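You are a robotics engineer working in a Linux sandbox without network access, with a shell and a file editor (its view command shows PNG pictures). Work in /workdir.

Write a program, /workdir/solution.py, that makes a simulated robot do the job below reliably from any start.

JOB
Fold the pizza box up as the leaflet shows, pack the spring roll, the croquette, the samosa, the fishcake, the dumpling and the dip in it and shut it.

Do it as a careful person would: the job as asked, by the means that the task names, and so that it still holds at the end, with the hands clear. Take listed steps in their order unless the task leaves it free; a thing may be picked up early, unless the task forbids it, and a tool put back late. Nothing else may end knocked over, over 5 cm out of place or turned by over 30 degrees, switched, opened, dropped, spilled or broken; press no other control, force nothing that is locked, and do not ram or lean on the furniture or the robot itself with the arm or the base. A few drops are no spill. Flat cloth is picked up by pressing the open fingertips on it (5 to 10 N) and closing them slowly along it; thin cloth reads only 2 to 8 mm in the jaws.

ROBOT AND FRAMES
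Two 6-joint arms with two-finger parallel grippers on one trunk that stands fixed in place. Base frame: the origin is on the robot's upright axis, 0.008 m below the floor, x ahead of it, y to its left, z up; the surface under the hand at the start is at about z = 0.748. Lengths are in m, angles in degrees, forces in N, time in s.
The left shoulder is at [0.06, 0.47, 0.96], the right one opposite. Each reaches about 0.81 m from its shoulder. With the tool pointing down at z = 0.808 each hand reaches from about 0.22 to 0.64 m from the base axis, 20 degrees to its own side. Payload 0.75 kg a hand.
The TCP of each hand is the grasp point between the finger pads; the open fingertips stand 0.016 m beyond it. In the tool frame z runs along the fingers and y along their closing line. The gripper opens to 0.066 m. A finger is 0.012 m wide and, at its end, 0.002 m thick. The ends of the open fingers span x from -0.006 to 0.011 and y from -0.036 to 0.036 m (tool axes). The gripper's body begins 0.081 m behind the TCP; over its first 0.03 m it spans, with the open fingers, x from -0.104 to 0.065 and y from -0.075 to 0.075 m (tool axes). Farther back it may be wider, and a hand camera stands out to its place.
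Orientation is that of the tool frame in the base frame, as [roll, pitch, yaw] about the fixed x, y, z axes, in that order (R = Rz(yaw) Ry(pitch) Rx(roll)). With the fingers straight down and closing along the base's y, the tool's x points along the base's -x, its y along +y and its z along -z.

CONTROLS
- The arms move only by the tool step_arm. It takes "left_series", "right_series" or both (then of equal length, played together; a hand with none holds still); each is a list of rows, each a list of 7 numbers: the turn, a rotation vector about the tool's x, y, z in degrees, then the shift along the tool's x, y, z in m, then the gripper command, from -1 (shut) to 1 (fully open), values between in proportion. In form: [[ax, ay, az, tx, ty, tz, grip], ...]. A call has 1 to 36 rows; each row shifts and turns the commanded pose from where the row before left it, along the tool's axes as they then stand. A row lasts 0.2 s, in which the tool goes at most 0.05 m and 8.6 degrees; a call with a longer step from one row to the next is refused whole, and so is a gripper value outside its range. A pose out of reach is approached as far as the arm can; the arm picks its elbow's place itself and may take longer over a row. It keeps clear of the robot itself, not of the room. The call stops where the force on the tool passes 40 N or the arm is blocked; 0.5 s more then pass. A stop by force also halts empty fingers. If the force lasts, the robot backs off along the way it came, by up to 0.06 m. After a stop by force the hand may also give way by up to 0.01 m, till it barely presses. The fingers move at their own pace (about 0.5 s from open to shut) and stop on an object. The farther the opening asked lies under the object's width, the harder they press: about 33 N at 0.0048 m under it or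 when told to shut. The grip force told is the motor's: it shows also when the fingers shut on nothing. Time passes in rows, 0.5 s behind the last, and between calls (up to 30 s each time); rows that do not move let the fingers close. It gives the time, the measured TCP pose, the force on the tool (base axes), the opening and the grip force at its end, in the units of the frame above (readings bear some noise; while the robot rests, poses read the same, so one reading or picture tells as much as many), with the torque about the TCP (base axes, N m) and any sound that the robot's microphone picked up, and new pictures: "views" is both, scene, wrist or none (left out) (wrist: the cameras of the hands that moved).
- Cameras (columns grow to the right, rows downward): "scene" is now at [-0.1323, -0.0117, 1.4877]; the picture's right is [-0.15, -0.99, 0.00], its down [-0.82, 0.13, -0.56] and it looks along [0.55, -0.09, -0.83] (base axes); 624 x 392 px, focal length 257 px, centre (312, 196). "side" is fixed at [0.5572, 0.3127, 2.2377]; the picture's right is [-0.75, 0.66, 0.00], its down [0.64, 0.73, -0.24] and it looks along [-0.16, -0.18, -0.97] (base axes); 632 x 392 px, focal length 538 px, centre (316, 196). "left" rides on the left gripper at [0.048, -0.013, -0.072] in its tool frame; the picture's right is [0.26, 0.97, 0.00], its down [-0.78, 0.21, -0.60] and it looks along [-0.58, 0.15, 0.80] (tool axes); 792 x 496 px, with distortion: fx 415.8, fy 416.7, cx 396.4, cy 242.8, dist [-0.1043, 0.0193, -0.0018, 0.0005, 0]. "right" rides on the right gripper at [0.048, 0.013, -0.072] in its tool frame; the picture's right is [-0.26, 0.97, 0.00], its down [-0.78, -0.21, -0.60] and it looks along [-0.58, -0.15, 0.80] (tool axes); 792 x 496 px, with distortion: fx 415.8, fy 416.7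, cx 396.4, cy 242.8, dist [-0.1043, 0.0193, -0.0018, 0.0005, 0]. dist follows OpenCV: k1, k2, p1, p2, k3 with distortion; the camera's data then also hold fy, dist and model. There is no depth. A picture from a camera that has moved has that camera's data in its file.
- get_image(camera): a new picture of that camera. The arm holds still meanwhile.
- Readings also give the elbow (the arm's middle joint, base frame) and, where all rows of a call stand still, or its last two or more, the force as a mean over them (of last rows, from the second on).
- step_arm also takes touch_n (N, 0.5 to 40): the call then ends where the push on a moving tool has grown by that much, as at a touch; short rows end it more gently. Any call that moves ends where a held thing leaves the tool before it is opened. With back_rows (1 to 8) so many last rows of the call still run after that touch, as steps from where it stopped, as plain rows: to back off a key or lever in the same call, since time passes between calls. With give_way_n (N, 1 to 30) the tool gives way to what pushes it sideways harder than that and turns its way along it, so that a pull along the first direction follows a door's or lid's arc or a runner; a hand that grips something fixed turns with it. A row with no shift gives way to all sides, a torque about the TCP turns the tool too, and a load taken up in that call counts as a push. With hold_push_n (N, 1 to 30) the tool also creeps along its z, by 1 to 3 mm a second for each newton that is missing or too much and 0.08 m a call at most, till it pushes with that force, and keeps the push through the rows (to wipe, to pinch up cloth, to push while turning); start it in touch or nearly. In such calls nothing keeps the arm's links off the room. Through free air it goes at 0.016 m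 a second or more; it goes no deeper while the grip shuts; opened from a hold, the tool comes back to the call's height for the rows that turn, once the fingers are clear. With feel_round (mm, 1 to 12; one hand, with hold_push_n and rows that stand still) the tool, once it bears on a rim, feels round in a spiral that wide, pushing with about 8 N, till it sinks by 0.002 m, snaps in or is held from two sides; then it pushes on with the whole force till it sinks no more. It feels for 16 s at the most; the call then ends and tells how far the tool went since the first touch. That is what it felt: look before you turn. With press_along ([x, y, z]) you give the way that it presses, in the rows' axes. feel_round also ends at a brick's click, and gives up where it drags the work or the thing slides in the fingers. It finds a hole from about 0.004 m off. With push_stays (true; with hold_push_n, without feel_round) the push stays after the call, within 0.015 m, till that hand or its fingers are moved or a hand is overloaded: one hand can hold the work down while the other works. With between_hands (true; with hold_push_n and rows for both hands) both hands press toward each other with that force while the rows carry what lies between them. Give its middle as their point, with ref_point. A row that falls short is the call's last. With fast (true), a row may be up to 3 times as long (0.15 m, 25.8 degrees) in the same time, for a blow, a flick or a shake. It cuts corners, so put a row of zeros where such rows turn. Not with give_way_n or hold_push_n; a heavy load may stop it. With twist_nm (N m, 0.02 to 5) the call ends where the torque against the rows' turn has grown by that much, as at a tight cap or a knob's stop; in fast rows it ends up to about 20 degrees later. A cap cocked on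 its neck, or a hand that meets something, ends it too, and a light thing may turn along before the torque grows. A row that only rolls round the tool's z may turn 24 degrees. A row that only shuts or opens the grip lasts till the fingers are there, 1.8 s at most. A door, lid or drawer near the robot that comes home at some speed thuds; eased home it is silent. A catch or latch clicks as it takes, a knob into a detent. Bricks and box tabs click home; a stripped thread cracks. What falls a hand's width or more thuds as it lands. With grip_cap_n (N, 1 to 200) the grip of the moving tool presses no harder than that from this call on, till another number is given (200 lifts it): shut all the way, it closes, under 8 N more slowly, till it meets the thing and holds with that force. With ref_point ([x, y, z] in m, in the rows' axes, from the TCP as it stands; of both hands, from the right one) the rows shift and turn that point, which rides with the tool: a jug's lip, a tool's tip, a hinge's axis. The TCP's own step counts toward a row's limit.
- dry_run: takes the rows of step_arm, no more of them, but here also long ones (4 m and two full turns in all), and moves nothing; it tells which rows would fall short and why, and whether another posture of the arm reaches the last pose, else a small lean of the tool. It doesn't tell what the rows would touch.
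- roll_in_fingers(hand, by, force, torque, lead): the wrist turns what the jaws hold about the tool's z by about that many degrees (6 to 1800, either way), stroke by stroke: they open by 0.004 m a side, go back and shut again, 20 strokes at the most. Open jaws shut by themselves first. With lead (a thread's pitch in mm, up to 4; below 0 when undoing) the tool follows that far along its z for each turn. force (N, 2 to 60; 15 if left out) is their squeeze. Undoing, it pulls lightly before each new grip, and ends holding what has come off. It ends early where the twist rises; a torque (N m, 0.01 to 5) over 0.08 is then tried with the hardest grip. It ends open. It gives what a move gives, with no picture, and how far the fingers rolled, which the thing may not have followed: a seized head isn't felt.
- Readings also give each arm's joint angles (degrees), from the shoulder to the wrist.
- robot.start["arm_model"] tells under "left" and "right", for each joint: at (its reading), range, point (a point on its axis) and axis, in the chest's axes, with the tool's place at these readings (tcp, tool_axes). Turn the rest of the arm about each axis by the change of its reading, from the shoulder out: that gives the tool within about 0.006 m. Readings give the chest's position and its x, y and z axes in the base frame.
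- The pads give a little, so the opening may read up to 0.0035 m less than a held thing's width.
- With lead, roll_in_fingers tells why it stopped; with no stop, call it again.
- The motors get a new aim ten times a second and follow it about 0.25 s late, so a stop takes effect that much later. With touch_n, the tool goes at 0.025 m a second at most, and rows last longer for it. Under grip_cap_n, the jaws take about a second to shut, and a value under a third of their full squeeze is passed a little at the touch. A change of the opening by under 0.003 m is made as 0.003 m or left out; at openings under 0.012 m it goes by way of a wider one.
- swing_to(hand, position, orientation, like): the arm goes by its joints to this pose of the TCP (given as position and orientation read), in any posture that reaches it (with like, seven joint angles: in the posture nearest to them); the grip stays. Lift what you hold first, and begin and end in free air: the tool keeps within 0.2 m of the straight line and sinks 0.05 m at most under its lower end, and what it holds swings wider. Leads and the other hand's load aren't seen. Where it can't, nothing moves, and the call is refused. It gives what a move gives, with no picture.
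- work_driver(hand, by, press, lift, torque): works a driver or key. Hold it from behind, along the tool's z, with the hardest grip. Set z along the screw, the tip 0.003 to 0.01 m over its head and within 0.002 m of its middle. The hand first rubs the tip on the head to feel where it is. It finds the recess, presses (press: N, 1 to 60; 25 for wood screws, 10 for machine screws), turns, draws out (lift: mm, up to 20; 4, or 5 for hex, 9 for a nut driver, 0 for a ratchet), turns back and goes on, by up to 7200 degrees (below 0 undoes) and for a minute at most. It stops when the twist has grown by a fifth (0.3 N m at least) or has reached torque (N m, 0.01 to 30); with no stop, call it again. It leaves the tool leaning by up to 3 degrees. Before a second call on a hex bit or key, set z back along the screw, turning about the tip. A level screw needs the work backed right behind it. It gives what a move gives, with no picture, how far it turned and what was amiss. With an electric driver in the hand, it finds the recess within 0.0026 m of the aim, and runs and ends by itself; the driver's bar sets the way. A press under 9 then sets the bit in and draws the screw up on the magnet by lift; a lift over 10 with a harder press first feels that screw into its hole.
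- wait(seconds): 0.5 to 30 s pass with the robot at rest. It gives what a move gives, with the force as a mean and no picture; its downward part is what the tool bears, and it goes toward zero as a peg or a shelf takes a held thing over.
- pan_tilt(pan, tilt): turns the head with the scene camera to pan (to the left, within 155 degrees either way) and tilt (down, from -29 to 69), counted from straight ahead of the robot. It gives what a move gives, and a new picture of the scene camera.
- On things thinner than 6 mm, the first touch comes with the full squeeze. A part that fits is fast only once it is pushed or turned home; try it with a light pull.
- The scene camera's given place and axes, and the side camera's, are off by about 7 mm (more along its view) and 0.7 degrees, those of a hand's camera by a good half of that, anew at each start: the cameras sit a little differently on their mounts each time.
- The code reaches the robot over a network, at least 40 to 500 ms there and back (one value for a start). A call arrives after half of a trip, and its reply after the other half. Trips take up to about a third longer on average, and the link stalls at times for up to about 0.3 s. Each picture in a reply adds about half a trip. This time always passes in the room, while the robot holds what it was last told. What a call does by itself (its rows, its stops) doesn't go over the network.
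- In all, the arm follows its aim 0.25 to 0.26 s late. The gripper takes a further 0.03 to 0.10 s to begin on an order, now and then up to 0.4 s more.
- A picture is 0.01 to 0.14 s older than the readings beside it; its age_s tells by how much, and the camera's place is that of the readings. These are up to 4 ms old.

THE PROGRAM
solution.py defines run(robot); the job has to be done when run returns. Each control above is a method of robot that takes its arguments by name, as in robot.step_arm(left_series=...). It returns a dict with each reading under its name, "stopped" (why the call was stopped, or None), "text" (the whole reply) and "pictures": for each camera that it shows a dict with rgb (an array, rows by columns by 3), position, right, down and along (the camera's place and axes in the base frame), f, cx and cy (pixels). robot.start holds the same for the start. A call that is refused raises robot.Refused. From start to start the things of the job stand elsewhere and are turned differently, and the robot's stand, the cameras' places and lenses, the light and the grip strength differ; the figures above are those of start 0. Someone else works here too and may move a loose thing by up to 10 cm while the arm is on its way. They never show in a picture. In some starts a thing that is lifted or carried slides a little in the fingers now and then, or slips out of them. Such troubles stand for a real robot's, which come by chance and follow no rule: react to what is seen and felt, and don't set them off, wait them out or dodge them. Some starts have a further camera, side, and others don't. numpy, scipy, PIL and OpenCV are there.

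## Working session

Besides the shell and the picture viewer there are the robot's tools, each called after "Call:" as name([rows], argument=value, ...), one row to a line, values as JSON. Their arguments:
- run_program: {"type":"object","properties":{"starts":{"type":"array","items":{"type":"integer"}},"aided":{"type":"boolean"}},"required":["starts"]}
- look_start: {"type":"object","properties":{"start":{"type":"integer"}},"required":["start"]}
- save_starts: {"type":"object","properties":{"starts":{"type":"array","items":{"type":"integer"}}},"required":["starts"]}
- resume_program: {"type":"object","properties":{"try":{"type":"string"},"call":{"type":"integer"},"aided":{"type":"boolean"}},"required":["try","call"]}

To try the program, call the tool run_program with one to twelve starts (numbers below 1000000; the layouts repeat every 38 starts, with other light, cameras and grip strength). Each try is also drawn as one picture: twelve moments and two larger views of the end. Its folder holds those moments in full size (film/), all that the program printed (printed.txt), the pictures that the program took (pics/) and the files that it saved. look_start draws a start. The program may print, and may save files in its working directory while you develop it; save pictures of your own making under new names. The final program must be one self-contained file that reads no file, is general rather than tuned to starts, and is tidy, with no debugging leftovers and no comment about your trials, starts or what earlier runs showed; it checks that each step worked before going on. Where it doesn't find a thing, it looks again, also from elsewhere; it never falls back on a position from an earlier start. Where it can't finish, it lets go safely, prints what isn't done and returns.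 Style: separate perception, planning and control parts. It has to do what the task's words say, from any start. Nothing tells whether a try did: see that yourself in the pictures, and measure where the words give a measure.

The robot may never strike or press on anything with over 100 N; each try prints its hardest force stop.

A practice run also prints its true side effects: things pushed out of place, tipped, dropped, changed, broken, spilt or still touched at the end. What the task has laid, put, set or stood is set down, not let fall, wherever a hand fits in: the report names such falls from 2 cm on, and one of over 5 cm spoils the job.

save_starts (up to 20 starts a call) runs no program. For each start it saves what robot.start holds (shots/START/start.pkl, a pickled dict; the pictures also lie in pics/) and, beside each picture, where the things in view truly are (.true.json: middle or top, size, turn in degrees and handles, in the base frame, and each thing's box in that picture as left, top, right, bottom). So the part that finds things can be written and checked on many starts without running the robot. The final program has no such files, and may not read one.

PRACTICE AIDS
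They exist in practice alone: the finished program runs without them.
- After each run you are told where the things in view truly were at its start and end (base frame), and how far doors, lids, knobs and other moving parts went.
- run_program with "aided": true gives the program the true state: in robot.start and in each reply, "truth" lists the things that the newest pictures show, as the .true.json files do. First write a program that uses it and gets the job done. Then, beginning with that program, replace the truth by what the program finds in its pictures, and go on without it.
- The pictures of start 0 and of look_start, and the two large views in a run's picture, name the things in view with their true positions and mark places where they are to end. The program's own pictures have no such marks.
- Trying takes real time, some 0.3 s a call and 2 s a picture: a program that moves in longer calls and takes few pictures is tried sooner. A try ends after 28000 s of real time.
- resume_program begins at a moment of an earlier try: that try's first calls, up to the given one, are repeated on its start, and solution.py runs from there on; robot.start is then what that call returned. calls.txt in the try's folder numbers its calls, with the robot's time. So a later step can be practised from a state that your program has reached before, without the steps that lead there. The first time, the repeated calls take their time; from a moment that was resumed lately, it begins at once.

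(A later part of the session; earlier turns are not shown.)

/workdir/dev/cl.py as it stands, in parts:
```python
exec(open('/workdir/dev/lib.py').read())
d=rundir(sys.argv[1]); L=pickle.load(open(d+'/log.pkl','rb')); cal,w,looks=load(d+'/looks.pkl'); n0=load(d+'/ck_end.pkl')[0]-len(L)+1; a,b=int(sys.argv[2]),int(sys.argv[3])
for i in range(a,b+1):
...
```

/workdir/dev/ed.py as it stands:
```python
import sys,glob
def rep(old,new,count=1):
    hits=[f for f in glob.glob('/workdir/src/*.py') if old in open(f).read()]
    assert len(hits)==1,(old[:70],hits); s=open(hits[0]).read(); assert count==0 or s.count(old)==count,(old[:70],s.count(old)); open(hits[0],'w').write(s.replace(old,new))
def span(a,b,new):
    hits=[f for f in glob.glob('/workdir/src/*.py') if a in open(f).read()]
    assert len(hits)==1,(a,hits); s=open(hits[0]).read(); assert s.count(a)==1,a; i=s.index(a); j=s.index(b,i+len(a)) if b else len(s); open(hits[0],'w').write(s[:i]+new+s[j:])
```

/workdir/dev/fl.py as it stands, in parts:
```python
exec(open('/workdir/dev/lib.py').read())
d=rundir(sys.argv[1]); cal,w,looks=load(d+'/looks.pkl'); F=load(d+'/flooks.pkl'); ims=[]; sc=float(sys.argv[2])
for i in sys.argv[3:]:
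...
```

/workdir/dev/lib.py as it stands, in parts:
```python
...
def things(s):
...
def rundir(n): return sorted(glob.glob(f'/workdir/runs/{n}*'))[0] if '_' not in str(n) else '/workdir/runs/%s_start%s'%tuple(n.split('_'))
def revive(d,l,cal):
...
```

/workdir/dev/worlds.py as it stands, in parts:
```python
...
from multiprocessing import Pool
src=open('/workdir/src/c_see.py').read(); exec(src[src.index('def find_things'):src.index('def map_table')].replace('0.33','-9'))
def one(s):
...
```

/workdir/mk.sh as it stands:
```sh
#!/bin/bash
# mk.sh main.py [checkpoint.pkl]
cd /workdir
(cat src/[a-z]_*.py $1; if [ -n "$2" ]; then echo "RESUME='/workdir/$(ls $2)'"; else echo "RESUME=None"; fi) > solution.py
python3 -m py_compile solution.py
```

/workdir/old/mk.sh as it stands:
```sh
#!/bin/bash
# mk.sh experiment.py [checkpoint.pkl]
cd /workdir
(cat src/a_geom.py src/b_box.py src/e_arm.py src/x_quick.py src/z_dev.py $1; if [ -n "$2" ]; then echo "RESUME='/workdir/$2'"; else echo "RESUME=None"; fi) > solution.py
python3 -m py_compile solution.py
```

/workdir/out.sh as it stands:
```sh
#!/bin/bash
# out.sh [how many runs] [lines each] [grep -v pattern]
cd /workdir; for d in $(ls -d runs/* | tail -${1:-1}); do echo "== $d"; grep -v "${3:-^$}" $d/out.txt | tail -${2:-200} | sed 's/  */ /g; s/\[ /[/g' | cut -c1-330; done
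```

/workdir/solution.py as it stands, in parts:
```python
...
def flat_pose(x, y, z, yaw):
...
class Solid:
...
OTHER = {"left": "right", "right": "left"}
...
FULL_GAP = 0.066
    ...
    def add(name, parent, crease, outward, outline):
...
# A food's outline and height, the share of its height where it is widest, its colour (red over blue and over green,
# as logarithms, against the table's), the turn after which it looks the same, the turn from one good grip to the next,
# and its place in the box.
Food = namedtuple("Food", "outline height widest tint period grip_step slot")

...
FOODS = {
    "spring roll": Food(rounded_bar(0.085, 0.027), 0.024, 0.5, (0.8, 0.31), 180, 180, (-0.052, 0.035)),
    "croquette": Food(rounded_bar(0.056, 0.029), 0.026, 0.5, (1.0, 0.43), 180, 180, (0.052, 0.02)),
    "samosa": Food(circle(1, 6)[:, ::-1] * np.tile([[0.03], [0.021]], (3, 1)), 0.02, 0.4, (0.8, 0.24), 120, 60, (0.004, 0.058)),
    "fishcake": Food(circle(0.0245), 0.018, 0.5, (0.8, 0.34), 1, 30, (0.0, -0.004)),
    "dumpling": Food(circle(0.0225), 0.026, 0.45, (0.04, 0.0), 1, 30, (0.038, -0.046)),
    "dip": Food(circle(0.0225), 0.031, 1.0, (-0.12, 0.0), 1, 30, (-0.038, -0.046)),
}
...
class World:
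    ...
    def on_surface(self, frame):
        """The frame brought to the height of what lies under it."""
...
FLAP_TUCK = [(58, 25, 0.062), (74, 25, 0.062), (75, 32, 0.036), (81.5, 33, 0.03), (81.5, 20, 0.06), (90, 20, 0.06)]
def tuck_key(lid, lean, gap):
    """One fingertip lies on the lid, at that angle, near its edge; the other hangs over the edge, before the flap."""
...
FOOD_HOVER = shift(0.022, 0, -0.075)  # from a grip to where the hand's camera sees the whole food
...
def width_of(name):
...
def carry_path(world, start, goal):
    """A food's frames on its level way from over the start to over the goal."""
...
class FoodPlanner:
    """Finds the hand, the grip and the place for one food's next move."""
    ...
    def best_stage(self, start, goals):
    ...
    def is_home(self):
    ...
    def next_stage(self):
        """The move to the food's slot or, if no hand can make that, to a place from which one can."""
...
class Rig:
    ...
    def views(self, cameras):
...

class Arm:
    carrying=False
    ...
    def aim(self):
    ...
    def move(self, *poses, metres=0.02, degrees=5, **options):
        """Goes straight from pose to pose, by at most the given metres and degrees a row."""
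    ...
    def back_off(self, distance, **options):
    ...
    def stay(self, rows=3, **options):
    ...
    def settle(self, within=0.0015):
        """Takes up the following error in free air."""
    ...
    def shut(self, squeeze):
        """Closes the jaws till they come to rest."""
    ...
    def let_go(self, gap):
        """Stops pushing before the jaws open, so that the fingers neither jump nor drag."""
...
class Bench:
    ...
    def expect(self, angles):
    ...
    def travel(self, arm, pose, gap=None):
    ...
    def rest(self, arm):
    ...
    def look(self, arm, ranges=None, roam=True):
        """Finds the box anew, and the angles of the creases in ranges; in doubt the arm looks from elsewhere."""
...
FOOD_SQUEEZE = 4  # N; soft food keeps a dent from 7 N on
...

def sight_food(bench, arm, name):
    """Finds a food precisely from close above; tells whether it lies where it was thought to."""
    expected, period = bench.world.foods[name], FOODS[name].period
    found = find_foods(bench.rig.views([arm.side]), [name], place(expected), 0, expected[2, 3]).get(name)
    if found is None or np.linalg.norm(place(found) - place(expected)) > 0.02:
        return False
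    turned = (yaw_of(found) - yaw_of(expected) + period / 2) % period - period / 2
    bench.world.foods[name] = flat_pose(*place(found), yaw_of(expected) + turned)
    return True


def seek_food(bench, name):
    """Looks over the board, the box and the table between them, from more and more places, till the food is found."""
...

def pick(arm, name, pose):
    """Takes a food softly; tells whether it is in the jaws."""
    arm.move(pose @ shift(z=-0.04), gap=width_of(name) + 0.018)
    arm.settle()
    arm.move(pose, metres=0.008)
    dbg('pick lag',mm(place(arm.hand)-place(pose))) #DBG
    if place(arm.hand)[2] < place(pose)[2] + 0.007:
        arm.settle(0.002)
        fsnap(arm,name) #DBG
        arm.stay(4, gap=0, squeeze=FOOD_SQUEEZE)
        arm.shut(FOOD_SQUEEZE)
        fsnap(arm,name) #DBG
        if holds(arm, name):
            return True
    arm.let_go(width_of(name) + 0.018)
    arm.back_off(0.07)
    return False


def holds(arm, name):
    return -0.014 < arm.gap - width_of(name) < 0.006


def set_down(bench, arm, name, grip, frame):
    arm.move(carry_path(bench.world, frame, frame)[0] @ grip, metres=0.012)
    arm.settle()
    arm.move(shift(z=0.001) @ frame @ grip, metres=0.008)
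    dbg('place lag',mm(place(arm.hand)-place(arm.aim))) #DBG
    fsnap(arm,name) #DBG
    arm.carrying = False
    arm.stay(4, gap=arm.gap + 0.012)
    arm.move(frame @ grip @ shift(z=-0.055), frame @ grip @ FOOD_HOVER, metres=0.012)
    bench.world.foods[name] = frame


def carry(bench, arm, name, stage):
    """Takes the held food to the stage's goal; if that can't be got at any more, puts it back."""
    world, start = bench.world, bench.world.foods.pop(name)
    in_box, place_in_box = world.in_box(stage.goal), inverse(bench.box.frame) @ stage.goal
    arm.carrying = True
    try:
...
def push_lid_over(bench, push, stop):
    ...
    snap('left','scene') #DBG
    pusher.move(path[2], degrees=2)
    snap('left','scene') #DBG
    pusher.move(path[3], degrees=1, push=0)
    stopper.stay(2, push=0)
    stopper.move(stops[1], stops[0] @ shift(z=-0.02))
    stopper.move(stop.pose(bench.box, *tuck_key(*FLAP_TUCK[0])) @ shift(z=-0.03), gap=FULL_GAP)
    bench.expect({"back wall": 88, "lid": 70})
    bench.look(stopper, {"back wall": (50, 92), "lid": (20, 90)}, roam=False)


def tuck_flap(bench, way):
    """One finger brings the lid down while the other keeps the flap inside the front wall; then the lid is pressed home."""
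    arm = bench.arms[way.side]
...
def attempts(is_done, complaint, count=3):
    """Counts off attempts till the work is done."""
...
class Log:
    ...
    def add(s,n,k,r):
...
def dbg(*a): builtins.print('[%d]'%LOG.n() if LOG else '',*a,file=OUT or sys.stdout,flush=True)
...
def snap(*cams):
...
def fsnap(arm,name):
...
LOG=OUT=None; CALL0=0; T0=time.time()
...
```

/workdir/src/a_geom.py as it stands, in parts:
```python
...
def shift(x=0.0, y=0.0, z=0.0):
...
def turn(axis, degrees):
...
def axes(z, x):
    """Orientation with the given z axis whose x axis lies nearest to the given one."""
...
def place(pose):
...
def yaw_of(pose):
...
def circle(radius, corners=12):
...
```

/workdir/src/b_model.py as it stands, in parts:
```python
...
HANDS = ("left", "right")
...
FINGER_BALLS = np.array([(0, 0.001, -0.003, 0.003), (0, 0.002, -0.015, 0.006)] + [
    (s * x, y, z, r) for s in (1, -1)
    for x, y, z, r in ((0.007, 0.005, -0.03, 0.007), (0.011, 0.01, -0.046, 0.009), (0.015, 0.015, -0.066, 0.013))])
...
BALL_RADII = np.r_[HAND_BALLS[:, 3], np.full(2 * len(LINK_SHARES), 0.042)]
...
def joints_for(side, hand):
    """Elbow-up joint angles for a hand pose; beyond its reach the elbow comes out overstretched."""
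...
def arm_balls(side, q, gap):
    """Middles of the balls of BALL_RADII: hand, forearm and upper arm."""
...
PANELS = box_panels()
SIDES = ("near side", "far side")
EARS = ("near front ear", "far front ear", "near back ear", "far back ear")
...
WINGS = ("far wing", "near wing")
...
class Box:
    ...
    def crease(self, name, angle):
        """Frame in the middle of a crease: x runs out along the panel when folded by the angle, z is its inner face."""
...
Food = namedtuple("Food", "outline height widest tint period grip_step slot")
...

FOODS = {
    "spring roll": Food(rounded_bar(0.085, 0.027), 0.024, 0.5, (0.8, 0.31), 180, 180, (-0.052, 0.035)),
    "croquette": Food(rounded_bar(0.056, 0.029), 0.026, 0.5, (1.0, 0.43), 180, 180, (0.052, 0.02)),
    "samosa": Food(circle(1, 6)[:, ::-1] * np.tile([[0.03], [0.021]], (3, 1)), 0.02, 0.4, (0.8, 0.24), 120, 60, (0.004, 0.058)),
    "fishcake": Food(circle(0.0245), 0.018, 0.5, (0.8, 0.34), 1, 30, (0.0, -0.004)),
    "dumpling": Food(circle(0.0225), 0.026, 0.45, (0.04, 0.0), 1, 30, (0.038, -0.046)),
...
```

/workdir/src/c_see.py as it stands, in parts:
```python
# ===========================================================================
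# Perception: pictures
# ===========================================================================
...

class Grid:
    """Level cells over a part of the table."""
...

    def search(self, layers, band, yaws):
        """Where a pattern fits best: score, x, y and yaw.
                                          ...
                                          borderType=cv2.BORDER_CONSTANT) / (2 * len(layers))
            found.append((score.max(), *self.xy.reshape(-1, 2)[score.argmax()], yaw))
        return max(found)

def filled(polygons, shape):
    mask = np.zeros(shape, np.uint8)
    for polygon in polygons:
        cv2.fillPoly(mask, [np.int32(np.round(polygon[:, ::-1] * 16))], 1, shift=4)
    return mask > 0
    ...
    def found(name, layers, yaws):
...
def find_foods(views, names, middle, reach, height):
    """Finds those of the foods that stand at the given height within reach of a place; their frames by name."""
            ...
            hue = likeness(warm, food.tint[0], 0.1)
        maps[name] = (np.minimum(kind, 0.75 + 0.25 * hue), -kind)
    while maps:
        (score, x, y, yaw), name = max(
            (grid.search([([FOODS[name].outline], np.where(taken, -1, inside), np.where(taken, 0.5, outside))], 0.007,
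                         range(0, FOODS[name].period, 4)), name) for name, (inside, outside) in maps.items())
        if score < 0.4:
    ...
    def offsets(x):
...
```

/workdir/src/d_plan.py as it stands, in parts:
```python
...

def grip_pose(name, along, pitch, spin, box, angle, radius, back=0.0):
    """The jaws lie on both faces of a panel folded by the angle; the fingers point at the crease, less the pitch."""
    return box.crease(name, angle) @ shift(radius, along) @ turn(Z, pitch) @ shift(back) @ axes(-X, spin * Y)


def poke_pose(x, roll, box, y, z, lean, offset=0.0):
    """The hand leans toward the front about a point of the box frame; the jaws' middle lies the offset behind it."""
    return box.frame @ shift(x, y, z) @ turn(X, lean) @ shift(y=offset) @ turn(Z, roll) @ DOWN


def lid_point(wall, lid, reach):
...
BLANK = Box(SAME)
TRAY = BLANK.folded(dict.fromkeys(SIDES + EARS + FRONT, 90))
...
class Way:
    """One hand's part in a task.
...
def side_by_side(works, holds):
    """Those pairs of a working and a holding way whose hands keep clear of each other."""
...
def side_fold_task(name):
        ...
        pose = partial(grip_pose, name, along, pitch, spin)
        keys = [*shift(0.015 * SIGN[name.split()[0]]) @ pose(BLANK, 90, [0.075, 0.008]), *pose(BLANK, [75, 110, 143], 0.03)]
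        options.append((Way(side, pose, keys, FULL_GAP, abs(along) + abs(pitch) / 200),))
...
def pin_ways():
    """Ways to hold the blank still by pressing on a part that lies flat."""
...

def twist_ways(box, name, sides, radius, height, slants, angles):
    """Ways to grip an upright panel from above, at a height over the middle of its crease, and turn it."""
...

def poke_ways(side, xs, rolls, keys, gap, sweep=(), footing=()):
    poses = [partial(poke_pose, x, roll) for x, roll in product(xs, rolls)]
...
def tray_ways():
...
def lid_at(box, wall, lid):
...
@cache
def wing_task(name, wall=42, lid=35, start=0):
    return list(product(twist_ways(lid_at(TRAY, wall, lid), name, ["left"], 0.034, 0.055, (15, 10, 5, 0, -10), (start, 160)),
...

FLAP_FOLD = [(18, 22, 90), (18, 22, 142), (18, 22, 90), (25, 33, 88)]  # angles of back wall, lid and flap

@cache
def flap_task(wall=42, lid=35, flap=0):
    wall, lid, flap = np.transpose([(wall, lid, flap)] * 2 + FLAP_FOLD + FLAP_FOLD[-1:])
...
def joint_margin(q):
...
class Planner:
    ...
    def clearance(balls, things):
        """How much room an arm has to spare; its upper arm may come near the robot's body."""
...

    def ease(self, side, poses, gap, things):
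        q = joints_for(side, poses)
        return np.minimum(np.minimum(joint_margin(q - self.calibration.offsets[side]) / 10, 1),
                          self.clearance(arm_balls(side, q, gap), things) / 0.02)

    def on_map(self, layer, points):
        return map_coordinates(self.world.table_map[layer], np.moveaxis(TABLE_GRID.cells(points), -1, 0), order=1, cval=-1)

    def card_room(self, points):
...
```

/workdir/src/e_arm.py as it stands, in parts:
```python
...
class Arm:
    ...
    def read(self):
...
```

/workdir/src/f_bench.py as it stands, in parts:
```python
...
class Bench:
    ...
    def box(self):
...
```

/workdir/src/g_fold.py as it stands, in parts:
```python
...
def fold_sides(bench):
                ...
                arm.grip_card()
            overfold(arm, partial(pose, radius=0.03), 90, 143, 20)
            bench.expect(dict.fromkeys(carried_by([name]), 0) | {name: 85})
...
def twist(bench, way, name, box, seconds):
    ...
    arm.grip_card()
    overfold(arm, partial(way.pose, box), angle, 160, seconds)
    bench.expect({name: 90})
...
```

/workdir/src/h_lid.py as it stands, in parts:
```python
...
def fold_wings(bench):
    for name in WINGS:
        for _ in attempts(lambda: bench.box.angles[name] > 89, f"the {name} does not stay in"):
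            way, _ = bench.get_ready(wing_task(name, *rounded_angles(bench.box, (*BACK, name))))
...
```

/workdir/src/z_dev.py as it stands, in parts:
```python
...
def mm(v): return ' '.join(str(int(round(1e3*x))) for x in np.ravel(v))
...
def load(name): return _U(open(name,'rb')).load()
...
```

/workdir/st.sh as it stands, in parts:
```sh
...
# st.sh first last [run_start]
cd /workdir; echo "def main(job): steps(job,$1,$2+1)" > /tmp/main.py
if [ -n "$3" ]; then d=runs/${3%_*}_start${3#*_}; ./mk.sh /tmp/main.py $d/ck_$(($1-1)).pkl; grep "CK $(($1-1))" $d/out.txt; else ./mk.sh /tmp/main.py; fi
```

```bash
cd /workdir; cat > /tmp/e.py <<'EOF'
exec(open('/workdir/dev/ed.py').read())
span("def grip_pose(","def poke_pose",'''def grip_pose(name, along, pitch, spin, box, angle, radius, back=0.0):
    """The jaws lie on both faces of a panel folded by the angle; the fingers point at the crease, less the pitch.

    Where a wing is folded far, the hand leans away from the lid to leave the inner finger room.
    """
    lean = np.interp(angle, (120, 165), (0, -18 * np.sign(along) * (name in WINGS)))
    return box.crease(name, angle) @ shift(radius, along) @ turn(X, lean) @ turn(Z, pitch) @ shift(back) @ axes(-X, spin * Y)


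''')
span("def twist_ways(","def poke_ways",'''OVERFOLD = dict.fromkeys(SIDES, 143) | dict.fromkeys(EARS, 160) | dict.fromkeys(WINGS, 172)


def twist_ways(box, name, start, sides, radius, height, slants):
    """Ways to grip an upright panel from above, at a height over the middle of its crease, and turn it."""
    up = PANELS[name].crease[:3, 1] @ PANELS[PANELS[name].parent].crease[:3, 0]
    ways = []
    for side, (rank, slant), spin in product(sides, enumerate(slants), (1, -1)):
        pose = partial(grip_pose, name, up * height, up * (90 - slant), spin, radius=radius)
        keys = [pose(box, start, back=0.045), *pose(box, np.linspace(start, OVERFOLD[name], 7))]
        ways.append(Way(side, pose, keys, 0.035, rank / 20))
    return ways


@cache
def ear_task(name, start=0):
    return side_by_side(twist_ways(TRAY, name, start, HANDS, 0.04, 0.005, [0]), pin_ways())


''')
span("def wing_task(","FLAP_FOLD =",'''def wing_task(name, wall=35, lid=5, start=0):
    return list(product(twist_ways(lid_at(TRAY, wall, lid), name, start, ["left"], 0.037, 0.054, (15, 10, 5, 0, -10)),
                        tray_ways()))


''')
rep("def flap_task(wall=42, lid=35, flap=0):","def flap_task(wall=35, lid=5, flap=0):")
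rep("*pose(BLANK, [75, 110, 143], 0.03)","*pose(BLANK, [75, 110, OVERFOLD[name]], 0.03)")
rep("90, 143, 20)","90, OVERFOLD[name], 20)")
rep("angle, 160, seconds)","angle, OVERFOLD[name], seconds)")
rep('bench.box.angles[name] > 89, f"the {name} does not stay in"','bench.box.angles[name] > 86, f"the {name} does not stay in"')
span("    def ease(self, side, poses, gap, things):","    def on_map",'''    def ease(self, side, poses, gap, things):
        q = joints_for(side, poses)
        balls = arm_balls(side, q, gap)
        lowest = (balls[..., 2] - BALL_RADII)[..., 2 * len(FINGER_BALLS):].min(-1)
        room = np.minimum(self.clearance(balls, things), lowest - np.minimum(self.world.table_height, poses[..., 2, 3]))
        return np.minimum(np.minimum(joint_margin(q - self.calibration.offsets[side]) / 10, 1), room / 0.02)

''')
EOF
python3 /tmp/e.py; cat > /tmp/t.py <<'EOF'
exec(open('/workdir/dev/lib.py').read())
import inspect
L=pickle.load(open(rundir('071_23')+'/log.pkl','rb')); print([(i+726,mm(t['centre'][:2])) for i,(n,k,r) in enumerate(L) if r.get('pictures') for t in r.get('truth',[]) if t['name']=='dip' and 800<i+726<850])
src=open('/workdir/src/c_see.py').read(); a=src.index('class Grid'); b=src.index('def filled')
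data=[]
for run in '070_23','071_23':
    d=rundir(run); cal,w,looks=load(d+'/looks.pkl')
    for l in load(d+'/flooks.pkl'):
        if len(l['names'])==1 and l['result']: data.append(([revive(d,v,cal) for v in l['views']],l))
for sg in 0.01,0.003,0.005,0.008:
    exec(src[a:b].replace("            found.append","            score=cv2.GaussianBlur(score,(0,0),%f/self.cell) if %d else score\n            found.append"%(sg,sg<0.01)))
    out=[]
    for vs,l in data:
        n=l['names'][0]; r=find_foods(vs,[n],*l['args']).get(n); t=l['truth'][n]; p=FOODS[n].period
        out.append(n[:3]+(':none' if r is None else ':'+mm((place(r)-t['centre'])[:2]).replace(' ',',')+('/%d'%((yaw_of(r)-t['yaw']+p/2)%p-p/2) if p>1 else '')))
    print(sg,*out)
EOF
python3 /tmp/t.py; rm /tmp/m.png; python3 dev/fl.py 071_23 0.44 0 3 5 6 7 13
```

```text
[(801, '653 -242'), (806, '653 -242'), (809, '653 -242'), (818, '653 -242'), (821, '653 -242'), (825, '653 -242'), (826, '653 -242'), (827, '653 -242'), (832, '653 -242'), (837, '653 -242'), (841, '603 -181'), (845, '603 -181'), (849, '603 -181')]
0.01 spr:8,5/2 spr:5,10/0 cro:6,-3/-1 cro:5,-2/-1 sam:3,-1/-4 sam:9,1/4 sam:-1,2/-6 sam:-1,2/-3 fis:9,-1 fis:8,1 dum:7,-3 dum:7,2 dip:5,-5 dip:5,0
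0.003 spr:8,5/2 spr:5,11/0 cro:6,-3/-1 cro:5,-4/-1 sam:2,-1/-4 sam:-1,-2/-16 sam:-1,2/-6 sam:-1,2/-3 fis:9,-1 fis:10,1 dum:7,-1 dum:7,4 dip:5,-5 dip:5,0
0.005 spr:8,3/2 spr:5,11/0 cro:6,-4/3 cro:5,-4/-1 sam:3,-1/-4 sam:0,-1/-16 sam:-3,2/-6 sam:-1,4/5 fis:9,-3 fis:8,-1 dum:7,-1 dum:7,4 dip:none dip:5,0
0.008 spr:none spr:none cro:none cro:none sam:3,-1/-4 sam:none sam:none sam:none fis:10,-1 fis:none dum:none dum:none dip:none dip:7,0
```

View /tmp/m.png

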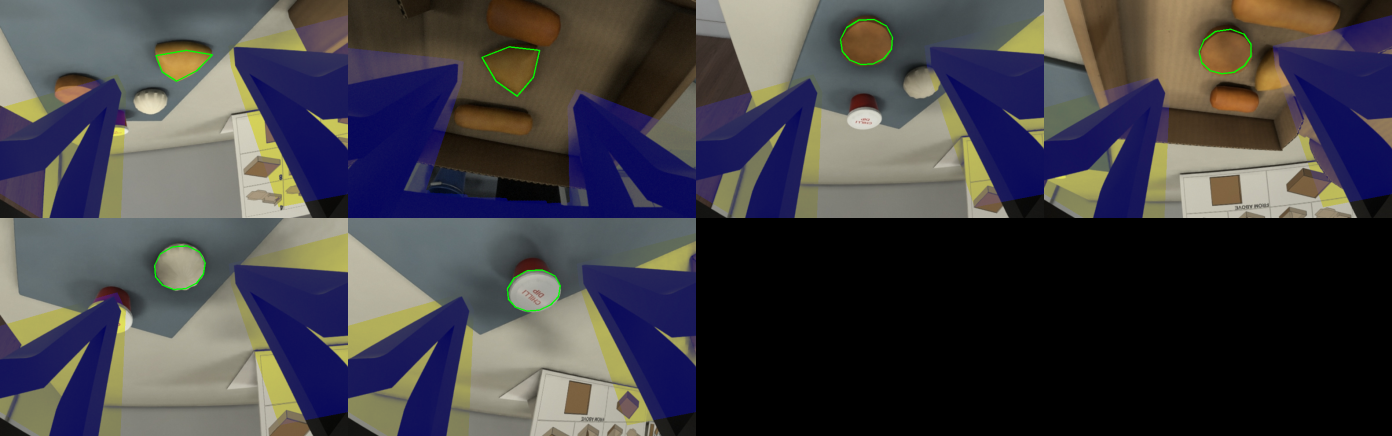

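```bash
cd /workdir; cat > /tmp/t2.py <<'EOF'
exec(open('/workdir/dev/lib.py').read())
d=rundir('071_23'); cal,w,looks=load(d+'/looks.pkl'); F=load(d+'/flooks.pkl')
print({n:F[2]['truth'][n]['size'] for n in FOODS})
for s in 0,5,9,17: print([things(s)[n]['size'] for n in FOODS if n in things(s)])
EOF
python3 /tmp/t2.py; python3 dev/ims.py 071_23 0.4 4 729:330,70,510,200 735:250,20,560,250 753:270,80,470,240 758 776 787 818 862
```

```text
{'spring roll': [0.085, 0.027, 0.024], 'croquette': [0.056, 0.029, 0.026], 'samosa': [0.052, 0.051, 0.02], 'fishcake': [0.048, 0.047, 0.018], 'dumpling': [0.044, 0.044, 0.026], 'dip': [0.044, 0.044, 0.031]}
[[0.085, 0.027, 0.024], [0.056, 0.029, 0.026], [0.052, 0.051, 0.02], [0.048, 0.047, 0.018], [0.044, 0.044, 0.026], [0.044, 0.044, 0.031]]
[[0.085, 0.027, 0.024], [0.056, 0.029, 0.026], [0.052, 0.051, 0.02], [0.048, 0.047, 0.018], [0.044, 0.044, 0.026], [0.044, 0.044, 0.031]]
[[0.085, 0.027, 0.024], [0.056, 0.029, 0.026], [0.052, 0.051, 0.02], [0.048, 0.047, 0.018], [0.044, 0.044, 0.026], [0.044, 0.044, 0.031]]
[[0.085, 0.027, 0.024], [0.056, 0.029, 0.026], [0.052, 0.051, 0.02], [0.048, 0.047, 0.018], [0.044, 0.044, 0.026], [0.044, 0.044, 0.031]]
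```

View /tmp/m.png

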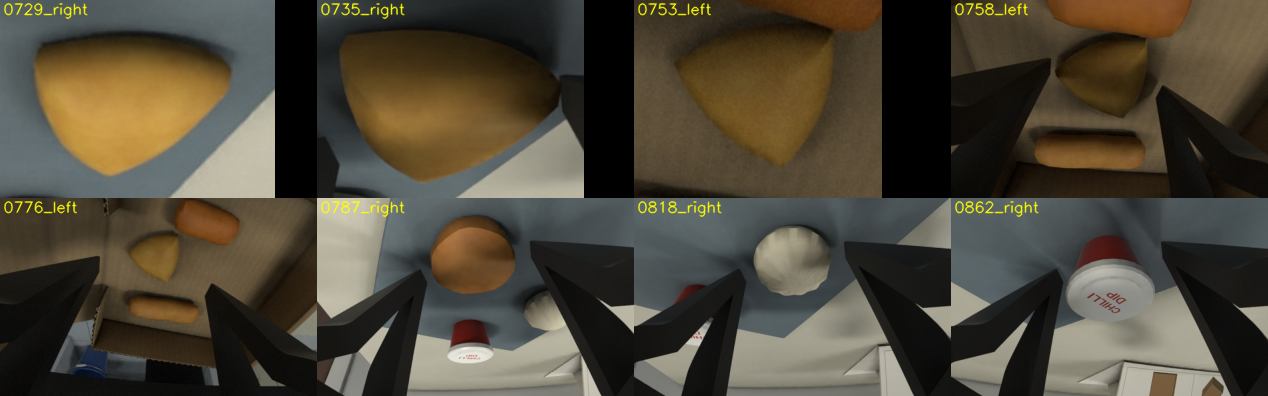

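```bash
cd /workdir; cat > /tmp/e.py <<'EOF'
exec(open('/workdir/dev/ed.py').read())
span("    def search(self, layers, band, yaws):","def filled(",'''    def search(self, layers, band, yaws, spread=(0, 0)):
        """Where a pattern fits best: score, x, y and yaw.

        Each layer gives outlines, a map of what belongs inside them and one of what belongs in a band round them.
        Seen aslant, the top and the foot of a rounded thing stand off its outline by the spread.
        """
        size = max(np.linalg.norm(outline, axis=1).max() for outlines, _, _ in layers for outline in outlines)
        half = int((size + band + np.linalg.norm(spread)) / self.cell) + 1
        found = []
        for yaw in yaws:
            score = 0
            for outlines, inside, outside in layers:
                turned = [outline @ turn(Z, -yaw)[:2, :2] for outline in outlines]
                shape = filled([np.vstack([rim, 0.7 * rim + spread, 0.7 * rim - spread]) / self.cell + half for rim in turned],
                               (2 * half + 1,) * 2)
                ring = (distance_transform_edt(~shape) * self.cell < band) & ~shape
                for values, mask in (inside, shape), (outside, ring):
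                    score += cv2.filter2D(np.float32(np.nan_to_num(values)), -1, np.float32(mask / mask.sum()),
                                          borderType=cv2.BORDER_CONSTANT) / (2 * len(layers))
            best = cv2.GaussianBlur(score, (0, 0), 0.002 / self.cell).argmax()
            found.append((score.flat[best], *self.xy.reshape(-1, 2)[best], yaw))
        return max(found)


''')
rep("cv2.fillPoly(mask, [np.int32(np.round(polygon[:, ::-1] * 16))], 1, shift=4)","cv2.fillConvexPoly(mask, cv2.convexHull(np.int32(np.round(polygon[:, ::-1] * 16))), 1, shift=4)")
rep('''Food(circle(1, 6)[:, ::-1] * np.tile([[0.03], [0.021]], (3, 1)), 0.02, 0.4, (0.8, 0.24), 120, 60, (0.004, 0.058)),''','''Food(rounded_triangle(0.0305), 0.02, 0.5, (0.8, 0.24), 120, 60, (0.004, 0.056)),''')
rep('''FOODS = {
''','''def rounded_triangle(radius):
    return circle(radius, 9)[:, ::-1] * np.tile([[1], [0.67], [0.67]], (3, 1))


FOODS = {
''')
rep('''        maps[name] = (np.minimum(kind, 0.75 + 0.25 * hue), -kind)
''','''        sight = np.mean([middle - place(view.eye) for view in views], axis=0)
        spread = 0.85 * food.height * (1 - food.widest) * sight[:2] / sight[2]
        maps[name] = (np.minimum(kind, 0.75 + 0.25 * hue), -kind, spread)
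''')
rep("range(0, FOODS[name].period, 4)), name) for name, (inside, outside) in maps.items())","range(0, FOODS[name].period, 4), spread), name)\n            for name, (inside, outside, spread) in maps.items())")
EOF
python3 /tmp/e.py; sed -i 's/^for sg in .*/for sg in 0.01,:/; /^L=pickle/d' /tmp/t.py; python3 /tmp/t.py; cat dev/reg.py | head -40; cat dev/sim.py
```

```text
0.01 spr:8,5/2 spr:5,10/0 cro:6,-3/-1 cro:5,-2/-1 sam:2,-1/0 sam:2,-1/0 sam:0,2/-6 sam:1,2/-3 fis:9,-3 fis:8,1 dum:7,-1 dum:7,2 dip:5,-5 dip:5,0
exec(open('/workdir/dev/lib.py').read())
from multiprocessing import Pool
_fb=fit_box; SH=[]
def fit_box(*a,**k):
    r=_fb(*a,**k); SH.append(round(r[1],2)); return r
def one(a):
    r,i=a; d=rundir(r); cal,w,looks=load(d+'/looks.pkl'); l=looks[i]; w.box=Box(l['frame'],l['angles']); views=[revive(d,v,cal) for v in l['views']]; SH.clear(); t=time.time(); T=l['truth']
    try: b=track_box(views,w,l['ranges'])
    except Setback as e: return r,i,'FAIL '+str(e),list(SH),time.time()-t
    bad=''
    for n in l['ranges']:
        if n in T and abs(T[n]['now']-b.angles[n])>4: bad+=' %s=%d/%d'%(short(n),b.angles[n],T[n]['now'])
    if 'pizza box' in T:
        e=(place(b.frame)-T['pizza box']['centre'])[:2]; e0=np.median([(place(k['result'][0])-k['truth']['pizza box']['centre'])[:2] for k in looks if k['result'] and 'pizza box' in k['truth']],0)
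        if np.linalg.norm(e-e0)>0.0035: bad+=' pos '+mm(e-e0)
    return r,i,bad,list(SH),time.time()-t
if __name__=='__main__':
    J=[]
    for a in sys.argv[1:]:
        r,_,k=a.partition(':'); n=len(load(rundir(r)+'/looks.pkl')[2]); J+=[(r,i) for i in (eval('np.r_[%s]'%k) if k else range(n))]
    R=Pool(2).map(one,J,1)
    for r,i,bad,sh,t in R:
        if bad or len(R)<12: print(r,i,bad,*sh)
    print(len(R),'looks; share pct',np.percentile([max(x[3]) for x in R if not x[2]] or [0],[0,10,50,90]),'time %.1f'%np.mean([x[4] for x in R]))
exec(open('/workdir/dev/lib.py').read())
from multiprocessing import Pool
def one(s):
    w=offline_world(s); P=Planner(w,Calibration()); t0=time.time(); boxes=[w.box]; out=f'{s}: '
    m=lambda t:P.rate(t,w.box.frame[None]).max(); order=sorted(SIDES,key=lambda n:-m(ear_lift_task(n)))
    A=[x for n in order for x in((n[0],ear_lift_task(n),{n:12}),(n[0].upper(),pry_task(n),{n:45}),('o',side_fold_task(n),{n:85}))]+[('e',ear_task(n),{n:90}) for n in EARS]
    A+=[('R',front_task(),dict.fromkeys(FRONT,90)),('L',back_wall_task(),{'back wall':35,'lid':5})]+[('w',wing_task(n,35,5),{n:90}) for n in WINGS]+[('f',flap_task(35,5),{'back wall':30,'lid':10,'lid flap':85}),('P',None,{}),('C',closing_task(),{})]
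    def move(tasks):
        try: way,path=P.find_move(tasks)
        except Setback: return f'<FAIL>'
        w.update_box(w.box.placed(path[-1])); boxes.append(w.box); return ' %s%s,%d] '%('[' if standing_sides(w.box) else 'SLIDE[',mm(place(path[-1])[:2]/10).replace(' ',','),round(yaw_of(path[-1])))
    for i,(n,t,after) in enumerate(A):
        if n=='P':
            tasks=[closing_task()]+[reach_task(f.slot) for f in reversed(FOODS.values())]
            if not all(P.choose(t) for t in tasks): out+=move(tasks)
            out+='{'
            for name in FOODS:
                for k in range(3):
                    try: st=FoodPlanner(P,name).next_stage()
                    except Setback: out+='<FAIL>'; del w.foods[name]; break
                    w.foods[name]=st.goal; d=np.linalg.norm(place(inverse(w.box.frame)@st.goal)[:2]-FOODS[name].slot); out+=st.side[0]+'%d'%round(np.degrees(np.arccos(-st.grip[2,2])))
                    if d<0.02: break
                    out+='>' if not w.in_box(st.goal) else '~'
            out+='}'; continue
        if P.choose(t) is None: out+=move([a[1] for a in A[i:-2]] or [t])
        out+=n+(str(int(m(t)*10)) if m(t)<0.3 else ''); w.box=w.box.folded(after)
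    return out+' %ds'%(time.time()-t0),plan_pic(w,boxes,0.62 if len(S)>8 else 1.5)
if __name__=='__main__':
    S=[int(a) for a in sys.argv[1:]] or range(38); R=Pool(2).map(one,S,1); print('\n'.join(r[0] for r in R)); sheet([r[1] for r in R],8 if len(S)>8 else 3,labels=S)
```

```bash
cd /workdir; grep -il "heard" runs/05[0-4]*/*.txt | head; cat > /tmp/e.py <<'EOF'
exec(open('/workdir/dev/ed.py').read())
span("def sight_food(","def seek_food",'''def sight_food(bench, arm, name):
    """Finds a food precisely from close above; tells whether it lies where it was thought to."""
    expected, period = bench.world.foods.pop(name), FOODS[name].period
    found = find_foods(bench.rig.views([arm.side]), [name], place(expected), 0, expected[2, 3]).get(name)
    if found is None or np.linalg.norm(place(found) - place(expected)) > 0.02:
        return False
    turned = (yaw_of(found) - yaw_of(expected) + period / 2) % period - period / 2
    bench.world.foods[name] = flat_pose(*place(found), yaw_of(expected) + turned)
    return True


''')
span("def pick(arm","",'''def pick(arm, name, pose):
    """Takes a food softly; tells whether it sits well in the jaws."""
    arm.move(pose @ shift(z=-0.04), gap=width_of(name) + 0.018)
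    arm.settle()
    arm.move(pose, metres=0.008)
    dbg('pick lag',mm(place(arm.hand)-place(pose))) #DBG
    if place(arm.hand)[2] < place(pose)[2] + 0.007:
        arm.settle(0.002)
        arm.stay(4, gap=0, squeeze=FOOD_SQUEEZE)
        arm.shut(FOOD_SQUEEZE)
        fsnap(arm,name) #DBG
        if -0.004 < arm.gap - FOODS[name].gap < 0.008:
            return True
    arm.let_go(width_of(name) + 0.018)
    arm.back_off(0.07)
    return False


def set_down(arm, pose):
    arm.move(shift(z=0.012) @ pose, metres=0.012)
    arm.settle(0.003)
    arm.move(shift(z=0.001) @ pose, metres=0.004)
    dbg('place lag',mm(place(arm.hand)-place(arm.aim)),'g%.1f'%(arm.gap*1e3)) #DBG
    arm.carrying = False
    arm.stay(4, gap=arm.gap + 0.012)
    arm.back_off(0.055, metres=0.012)
    arm.move(pose @ FOOD_HOVER, gap=FULL_GAP)


def carry(world, arm, name, stage):
    """Takes the held food to the stage's goal; if it slips out or the arm is held up, its place is left unknown."""
    start = world.foods.pop(name)
    path = carry_path(world, start, stage.goal) @ stage.grip
    arm.carrying = True
    try:
        arm.move(*path, shift(z=0.024) @ stage.goal @ stage.grip, degrees=6)
        set_down(arm, stage.goal @ stage.grip)
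        world.foods[name] = stage.goal
    except Setback:
        arm.carrying = False
        arm.move(*[shift(z=path[0, 2, 3] - arm.aim[2, 3]) @ arm.aim] * 5)
        if abs(arm.gap - FOODS[name].gap) < 0.008:
            arm.move(path[0])
            set_down(arm, start @ stage.grip)


def pack(bench, name):
    world = bench.world

    def is_packed():
        return name in world.foods and FoodPlanner(bench.planner, name).is_home()

    for _ in attempts(is_packed, f"the {name} did not get into the box", 8):
        if name not in world.foods:
            seek_food(bench, name)
            continue
        stage = FoodPlanner(bench.planner, name).next_stage()
        dbg('stage',name,stage.side,'tilt',round(np.degrees(np.arccos(-stage.grip[2,2]))),'merit %.2f'%stage.merit,mm(place(world.foods[name])),'->',mm(place(stage.goal))) #DBG
        arm = bench.arms[stage.side]
        bench.rest(bench.arms[OTHER[stage.side]])
        bench.travel(arm, world.foods[name] @ stage.grip @ FOOD_HOVER, FULL_GAP)
        if sight_food(bench, arm, name) and pick(arm, name, world.foods[name] @ stage.grip):
            carry(world, arm, name, stage)
            if name in world.foods:
                sight_food(bench, arm, name)
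            bench.look(arm)


''')
rep('''# as logarithms, against the table's), the turn after which it looks the same, the turn from one good grip to the next,
# and its place in the box.
Food = namedtuple("Food", "outline height widest tint period grip_step slot")''','''# as logarithms, against the table's), the turn after which it looks the same, the turn from one good grip to the next,
# the jaws' gap in such a grip, and its place in the box.
Food = namedtuple("Food", "outline height widest tint period grip_step gap slot")''')
for a,g in (("180, 180, (-0.052","0.024"),("180, 180, (0.052","0.028"),("120, 60, (0.004","0.049"),("1, 30, (0.0,","0.046"),("1, 30, (0.038","0.039"),("1, 30, (-0.038","0.039")):
    rep(a,a.replace(", (",", "+g+", ("))
span("    pusher.move(path[2], degrees=2)","def tuck_flap",'''    pusher.move(path[2], degrees=2)
    snap('left','scene') #DBG
    pusher.move(path[3], degrees=1, push=0)
    dbg('pusher lag',mm(pusher.lag)) #DBG
    stopper.stay(2, push=0)
    stopper.move(stops[1], stops[0] @ shift(z=-0.02))
    stopper.move(stop.pose(bench.box, *tuck_key(*FLAP_TUCK[0])) @ shift(z=-0.03), gap=FULL_GAP)
    bench.expect({"back wall": 88, "lid": 70})
    bench.look(stopper, {"lid": (50, 80)}, roam=False)


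''')
EOF
python3 /tmp/e.py; ./st.sh 5 14 073_23; sed -i 's/^class Arm:$/class Arm:\n    carrying=False/; s/^def main(job): steps/def main(job): job.expect({"front wall":90}); steps/' solution.py
```

```text
[576] CK 4 t=931 real=165
```

Call:
resume_program(try="073_start23", call=576, aided=true)

```text
start 23: the program ran to its end; ended at 1454 s after 256 calls; force stops 0; side effects: none; picture: runs/075_start23/film.png
truly, at the start (base frame, m): pizza box middle [0.434, 0.171, 0.741], turned -9.0 degrees; spring roll middle [0.429, -0.179, 0.762], turned -102.0 degrees; pizza box inside top [0.435, 0.173, 0.743], turned -9.0 degrees; croquette middle [0.484, -0.236, 0.763], turned -111.0 degrees; samosa middle [0.521, -0.157, 0.76], turned -96.0 degrees; fishcake middle [0.559, -0.262, 0.759], turned -106.0 degrees; dumpling middle [0.597, -0.184, 0.763], turned -114.0 degrees; dip middle [0.653, -0.242, 0.765], turned -91.0 degrees; pizza box left front ear middle [0.288, 0.061, 0.741], turned to -0.0 degrees (shut 90.0, open 0.0); pizza box front wall middle [0.413, 0.04, 0.741], turned to -0.0 degrees (shut 90.0, open 0.0); pizza box wall top middle [0.409, 0.012, 0.741], turned to -0.0 degrees (shut 90.0, open 0.0); pizza box left side middle [0.309, 0.191, 0.741], turned to 0.0 degrees (shut 90.0, open 0.0); pizza box inner wall middle [0.404, -0.016, 0.741], turned to 0.0 degrees (shut 90.0, open 0.0); pizza box right front ear middle [0.538, 0.02, 0.741], turned to -0.0 degrees (shut 90.0, open 0.0); pizza box right side middle [0.56, 0.151, 0.741], turned to 0.0 degrees (shut 90.0, open 0.0); pizza box left back ear middle [0.33, 0.321, 0.741], turned to 0.0 degrees (shut 90.0, open 0.0)
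truly, at the end (base frame, m): pizza box middle [0.389, 0.052, 0.741], turned -7.0 degrees; spring roll middle [0.34, 0.093, 0.755], turned -93.0 degrees; pizza box inside top [0.39, 0.054, 0.743], turned -7.0 degrees; croquette middle [0.444, 0.072, 0.756], turned -100.0 degrees; samosa middle [0.409, 0.103, 0.753], turned -97.0 degrees; fishcake middle [0.388, 0.049, 0.752], turned -112.0 degrees; dumpling middle [0.422, 0.002, 0.756], turned -89.0 degrees; dip middle [0.653, -0.242, 0.765], turned -91.0 degrees; pizza box left side middle [0.288, 0.064, 0.767], turned to 89.5 degrees (shut 90.0, open 0.0); pizza box lid flap middle [0.423, 0.348, 0.912], turned to 86.0 degrees (shut 90.0, open 0.0); pizza box left back ear middle [0.328, 0.162, 0.767], turned to 92.8 degrees (shut 90.0, open 0.0); pizza box wall top middle [0.378, -0.051, 0.792], turned to 90.5 degrees (shut 90.0, open 0.0); pizza box inner wall middle [0.378, -0.047, 0.767], turned to 88.7 degrees (shut 90.0, open 0.0); pizza box front wall middle [0.377, -0.054, 0.767], turned to 89.4 degrees (shut 90.0, open 0.0); pizza box left lid wing middle [0.319, 0.281, 0.85], turned to 93.1 degrees (shut 90.0, open 0.0); pizza box back wall middle [0.404, 0.18, 0.755], turned to 32.9 degrees (shut 90.0, open 0.0)
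truly, parts that move: pizza box left front ear turns from 90 (shut) to 0 (open) degrees: -0 at the start, -0 to 89.6 on the way, 89.6 at the end; pizza box front wall turns from 90 (shut) to 0 (open) degrees: -0 at the start, -0 to 89.4 on the way, 89.4 at the end; pizza box wall top turns from 90 (shut) to 0 (open) degrees: -0 at the start, -0 to 90.5 on the way, 90.5 at the end; pizza box left side turns from 90 (shut) to 0 (open) degrees: 0 at the start, 0 to 91 on the way, 89.5 at the end; pizza box inner wall turns from 90 (shut) to 0 (open) degrees: 0 at the start, 0 to 88.7 on the way, 88.7 at the end; pizza box right front ear turns from 90 (shut) to 0 (open) degrees: -0 at the start, -0 to 89.6 on the way, 89.6 at the end; pizza box right side turns from 90 (shut) to 0 (open) degrees: 0 at the start, 0 to 89.2 on the way, 89.2 at the end; pizza box left back ear turns from 90 (shut) to 0 (open) degrees: 0 at the start, 0 to 92.8 on the way, 92.8 at the end
```

```bash
cd /workdir; sed -i 's/| cut -c1-330/| sed -E "s, (fw|wt|iw|ns|fs|nfe|ffe)(88|89|90)\\b,,g" | cut -c1-330/' out.sh; ./out.sh 1 120 "lag .* .* \|fbe93$"
```

```text
== runs/075_start23
[584] look 0 box 389 218 y-1.9 err 5 -1 2 -0.9 t0
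[595] look 1 box 390 217 y-2.0 err 5 -3 2 0.0 t0
[595] ready l[fwg,0.054,80,-1,0.037] r[ns,0.05,35,-1]
[605] snap 384 219 745 y-2 t2 l10 lf-7 ns91 nbe93 fwg157 F5,0,-1 g8.7
[612] look 2 box 388 219 y-2.0 err 5 -1 0 0.0 t1 bw=32 l=7/6 fwg=91/91
[617] look 3 box 389 223 y-2.9 err 6 3 0 -0.9 t1
[617] ready l[nwg,-0.054,-75,1,0.037] r[ns,0.05,35,-1]
[626] snap 386 217 741 y-3 t0 l7 lf-6 nwg162 F-7,-4,0 g7.2
[633] look 4 box 391 218 y-2.8 err 6 -1 2 -0.8 t0 bw=31 l=7 nwg=93/93
[633] CK 5 t=1072 real=194
[638] look 5 box 391 217 y-3.1 err 7 -2 2 -1.1 t0
[638] ready l[lf,0,0,1,0.025] r[ns,0.05,35,-1]
[646] snap 386 217 741 y-3 t0 l8 lf144 fwg91 F-2,6,5 g1.9
[653] look 6 box 390 217 y-3.4 err 5 0 2 -0.4 t0 bw=31 l=9/6 lf=86/86
[653] CK 6 t=1138 real=285
[656] MOVE l[ns,0,0,1] to 388 50 -8
[663] look 7 box 390 217 y-2.8 err 6 0 2 0.2 t0
[676] look 8 box 388 50 y-7.1 err 4 -1 2 -0.1 t0
[676] CK 7 t=1181 real=324
[676] stage spring roll right tilt 29 merit 0.31 435 -181 752 -> 341 91 745
[681] foods 0 spr:7,-3
[692] spring roll 428 -179 762 y-95 t2 in hand -1 6 -3 g23.9 f4.4
[704] foods 1 spr:5,-2
[708] look 9 box 394 52 y-7.0 err 4 -1 2 -0.0 t0
[708] CK 8 t=1228 real=364
[708] stage croquette right tilt 21 merit 0.21 490 -237 752 -> 448 66 745
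[712] foods 2 cro:6,-3
[722] croquette 482 -236 763 y-114 t0 in hand 3 -7 -8 g28.5 f3.5
[732] foods 3 cro:5,-2
[736] look 10 box 395 51 y-7.0 err 5 -2 2 0.0 t0
[736] CK 9 t=1268 real=396
[736] stage samosa right tilt 33 merit 0.12 522 -159 752 -> 406 106 745
[739] foods 4 sam:0,-1
[749] samosa 522 -160 760 y-95 t0 in hand 3 -3 -4 g47.9 f3.8
[760] foods 5 sam:-2,-1
[764] look 11 box 395 52 y-7.0 err 6 0 2 0.0 t0
[764] CK 10 t=1304 real=425
[764] stage fishcake right tilt 15 merit 0.16 565 -264 752 -> 394 48 745
[767] foods 6 fis:9,-2
[775] fishcake 560 -264 759 y-105 t0 in hand 9 5 -4 g45.2 f3.9
[784] foods 7 fis:9,0
[788] look 12 box 394 50 y-7.0 err 5 -2 2 0.0 t0
[788] CK 11 t=1337 real=450
[788] stage dumpling right tilt 15 merit 0.39 601 -187 752 -> 426 0 745
[791] foods 8 dum:7,-2
[801] dumpling 596 -184 763 y-112 t0 in hand 2 6 -6 g38.4 f3.2
[810] foods 9 dum:6,2
[814] look 13 box 396 51 y-6.8 err 7 -1 2 0.2 t0
[814] CK 12 t=1371 real=476
[817] foods 10 spr:none cro:-51,-35 sam:none fis:none dum:5,-4 dip:none
[820] foods 11 spr:none cro:-53,-33 sam:none fis:62,17 dum:7,-1 dip:none
[823] foods 12 spr:5,0 cro:4,0 sam:-1,-1 fis:5,-1 dum:5,-1 dip:none
[826] foods 13 spr:5,0 cro:4,0 sam:-1,-1 fis:5,-1 dum:5,-1 dip:none
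[829] foods 14 spr:3,-8 cro:4,-2 sam:2,0 fis:5,-1 dum:5,-1 dip:none
[832] foods 15 spr:5,0 cro:6,0 sam:-1,-1 fis:6,-1 dum:5,-1 dip:none
[832] EXC [('steps', 2385), ('pack', 2210), ('seek_food', 2153)] Setback('the dip was not found')
[832] CK end t=1453 real=570
```

```bash
cd /workdir; cat > /tmp/main.py <<'EOF'
def main(bench):
    w=bench.world; arm=bench.arms['right']
    w.foods['dip']=w.on_surface(flat_pose(0.659,-0.243,0,0))
    for name,xy in ('dumpling',(0.555,-0.04)),('dip',(0.30,-0.13)):
        for k in range(2):
            goals=w.on_surface(flat_pose(*xy,0,0))@turn(Z,range(0,360,30))
            stage=FoodPlanner(bench.planner,name).best_stage(w.foods[name],goals)
            bench.travel(arm, w.foods[name] @ stage.grip @ FOOD_HOVER, FULL_GAP)
            ok=sight_food(bench,arm,name)
            if not ok: w.foods[name]=w.on_surface(flat_pose(*np.add(LOG.T[name]['centre'],(0.006,-0.002,0)),0))
            if ok or k: break
        if pick(arm,name,w.foods[name]@stage.grip): carry(w,arm,name,stage); sight_food(bench,arm,name); w.foods[name]=stage.goal
    seek_food(bench,'dip')
EOF
./mk.sh /tmp/main.py runs/075_start23/ck_11.pkl;  sed -i 's/^class Arm:$/class Arm:\n    carrying=False/' solution.py; ls runs/*/survey.pkl
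```

```text
runs/057_start10/survey.pkl
runs/057_start15/survey.pkl
runs/057_start6/survey.pkl
runs/058_start10/survey.pkl
runs/058_start23/survey.pkl
```

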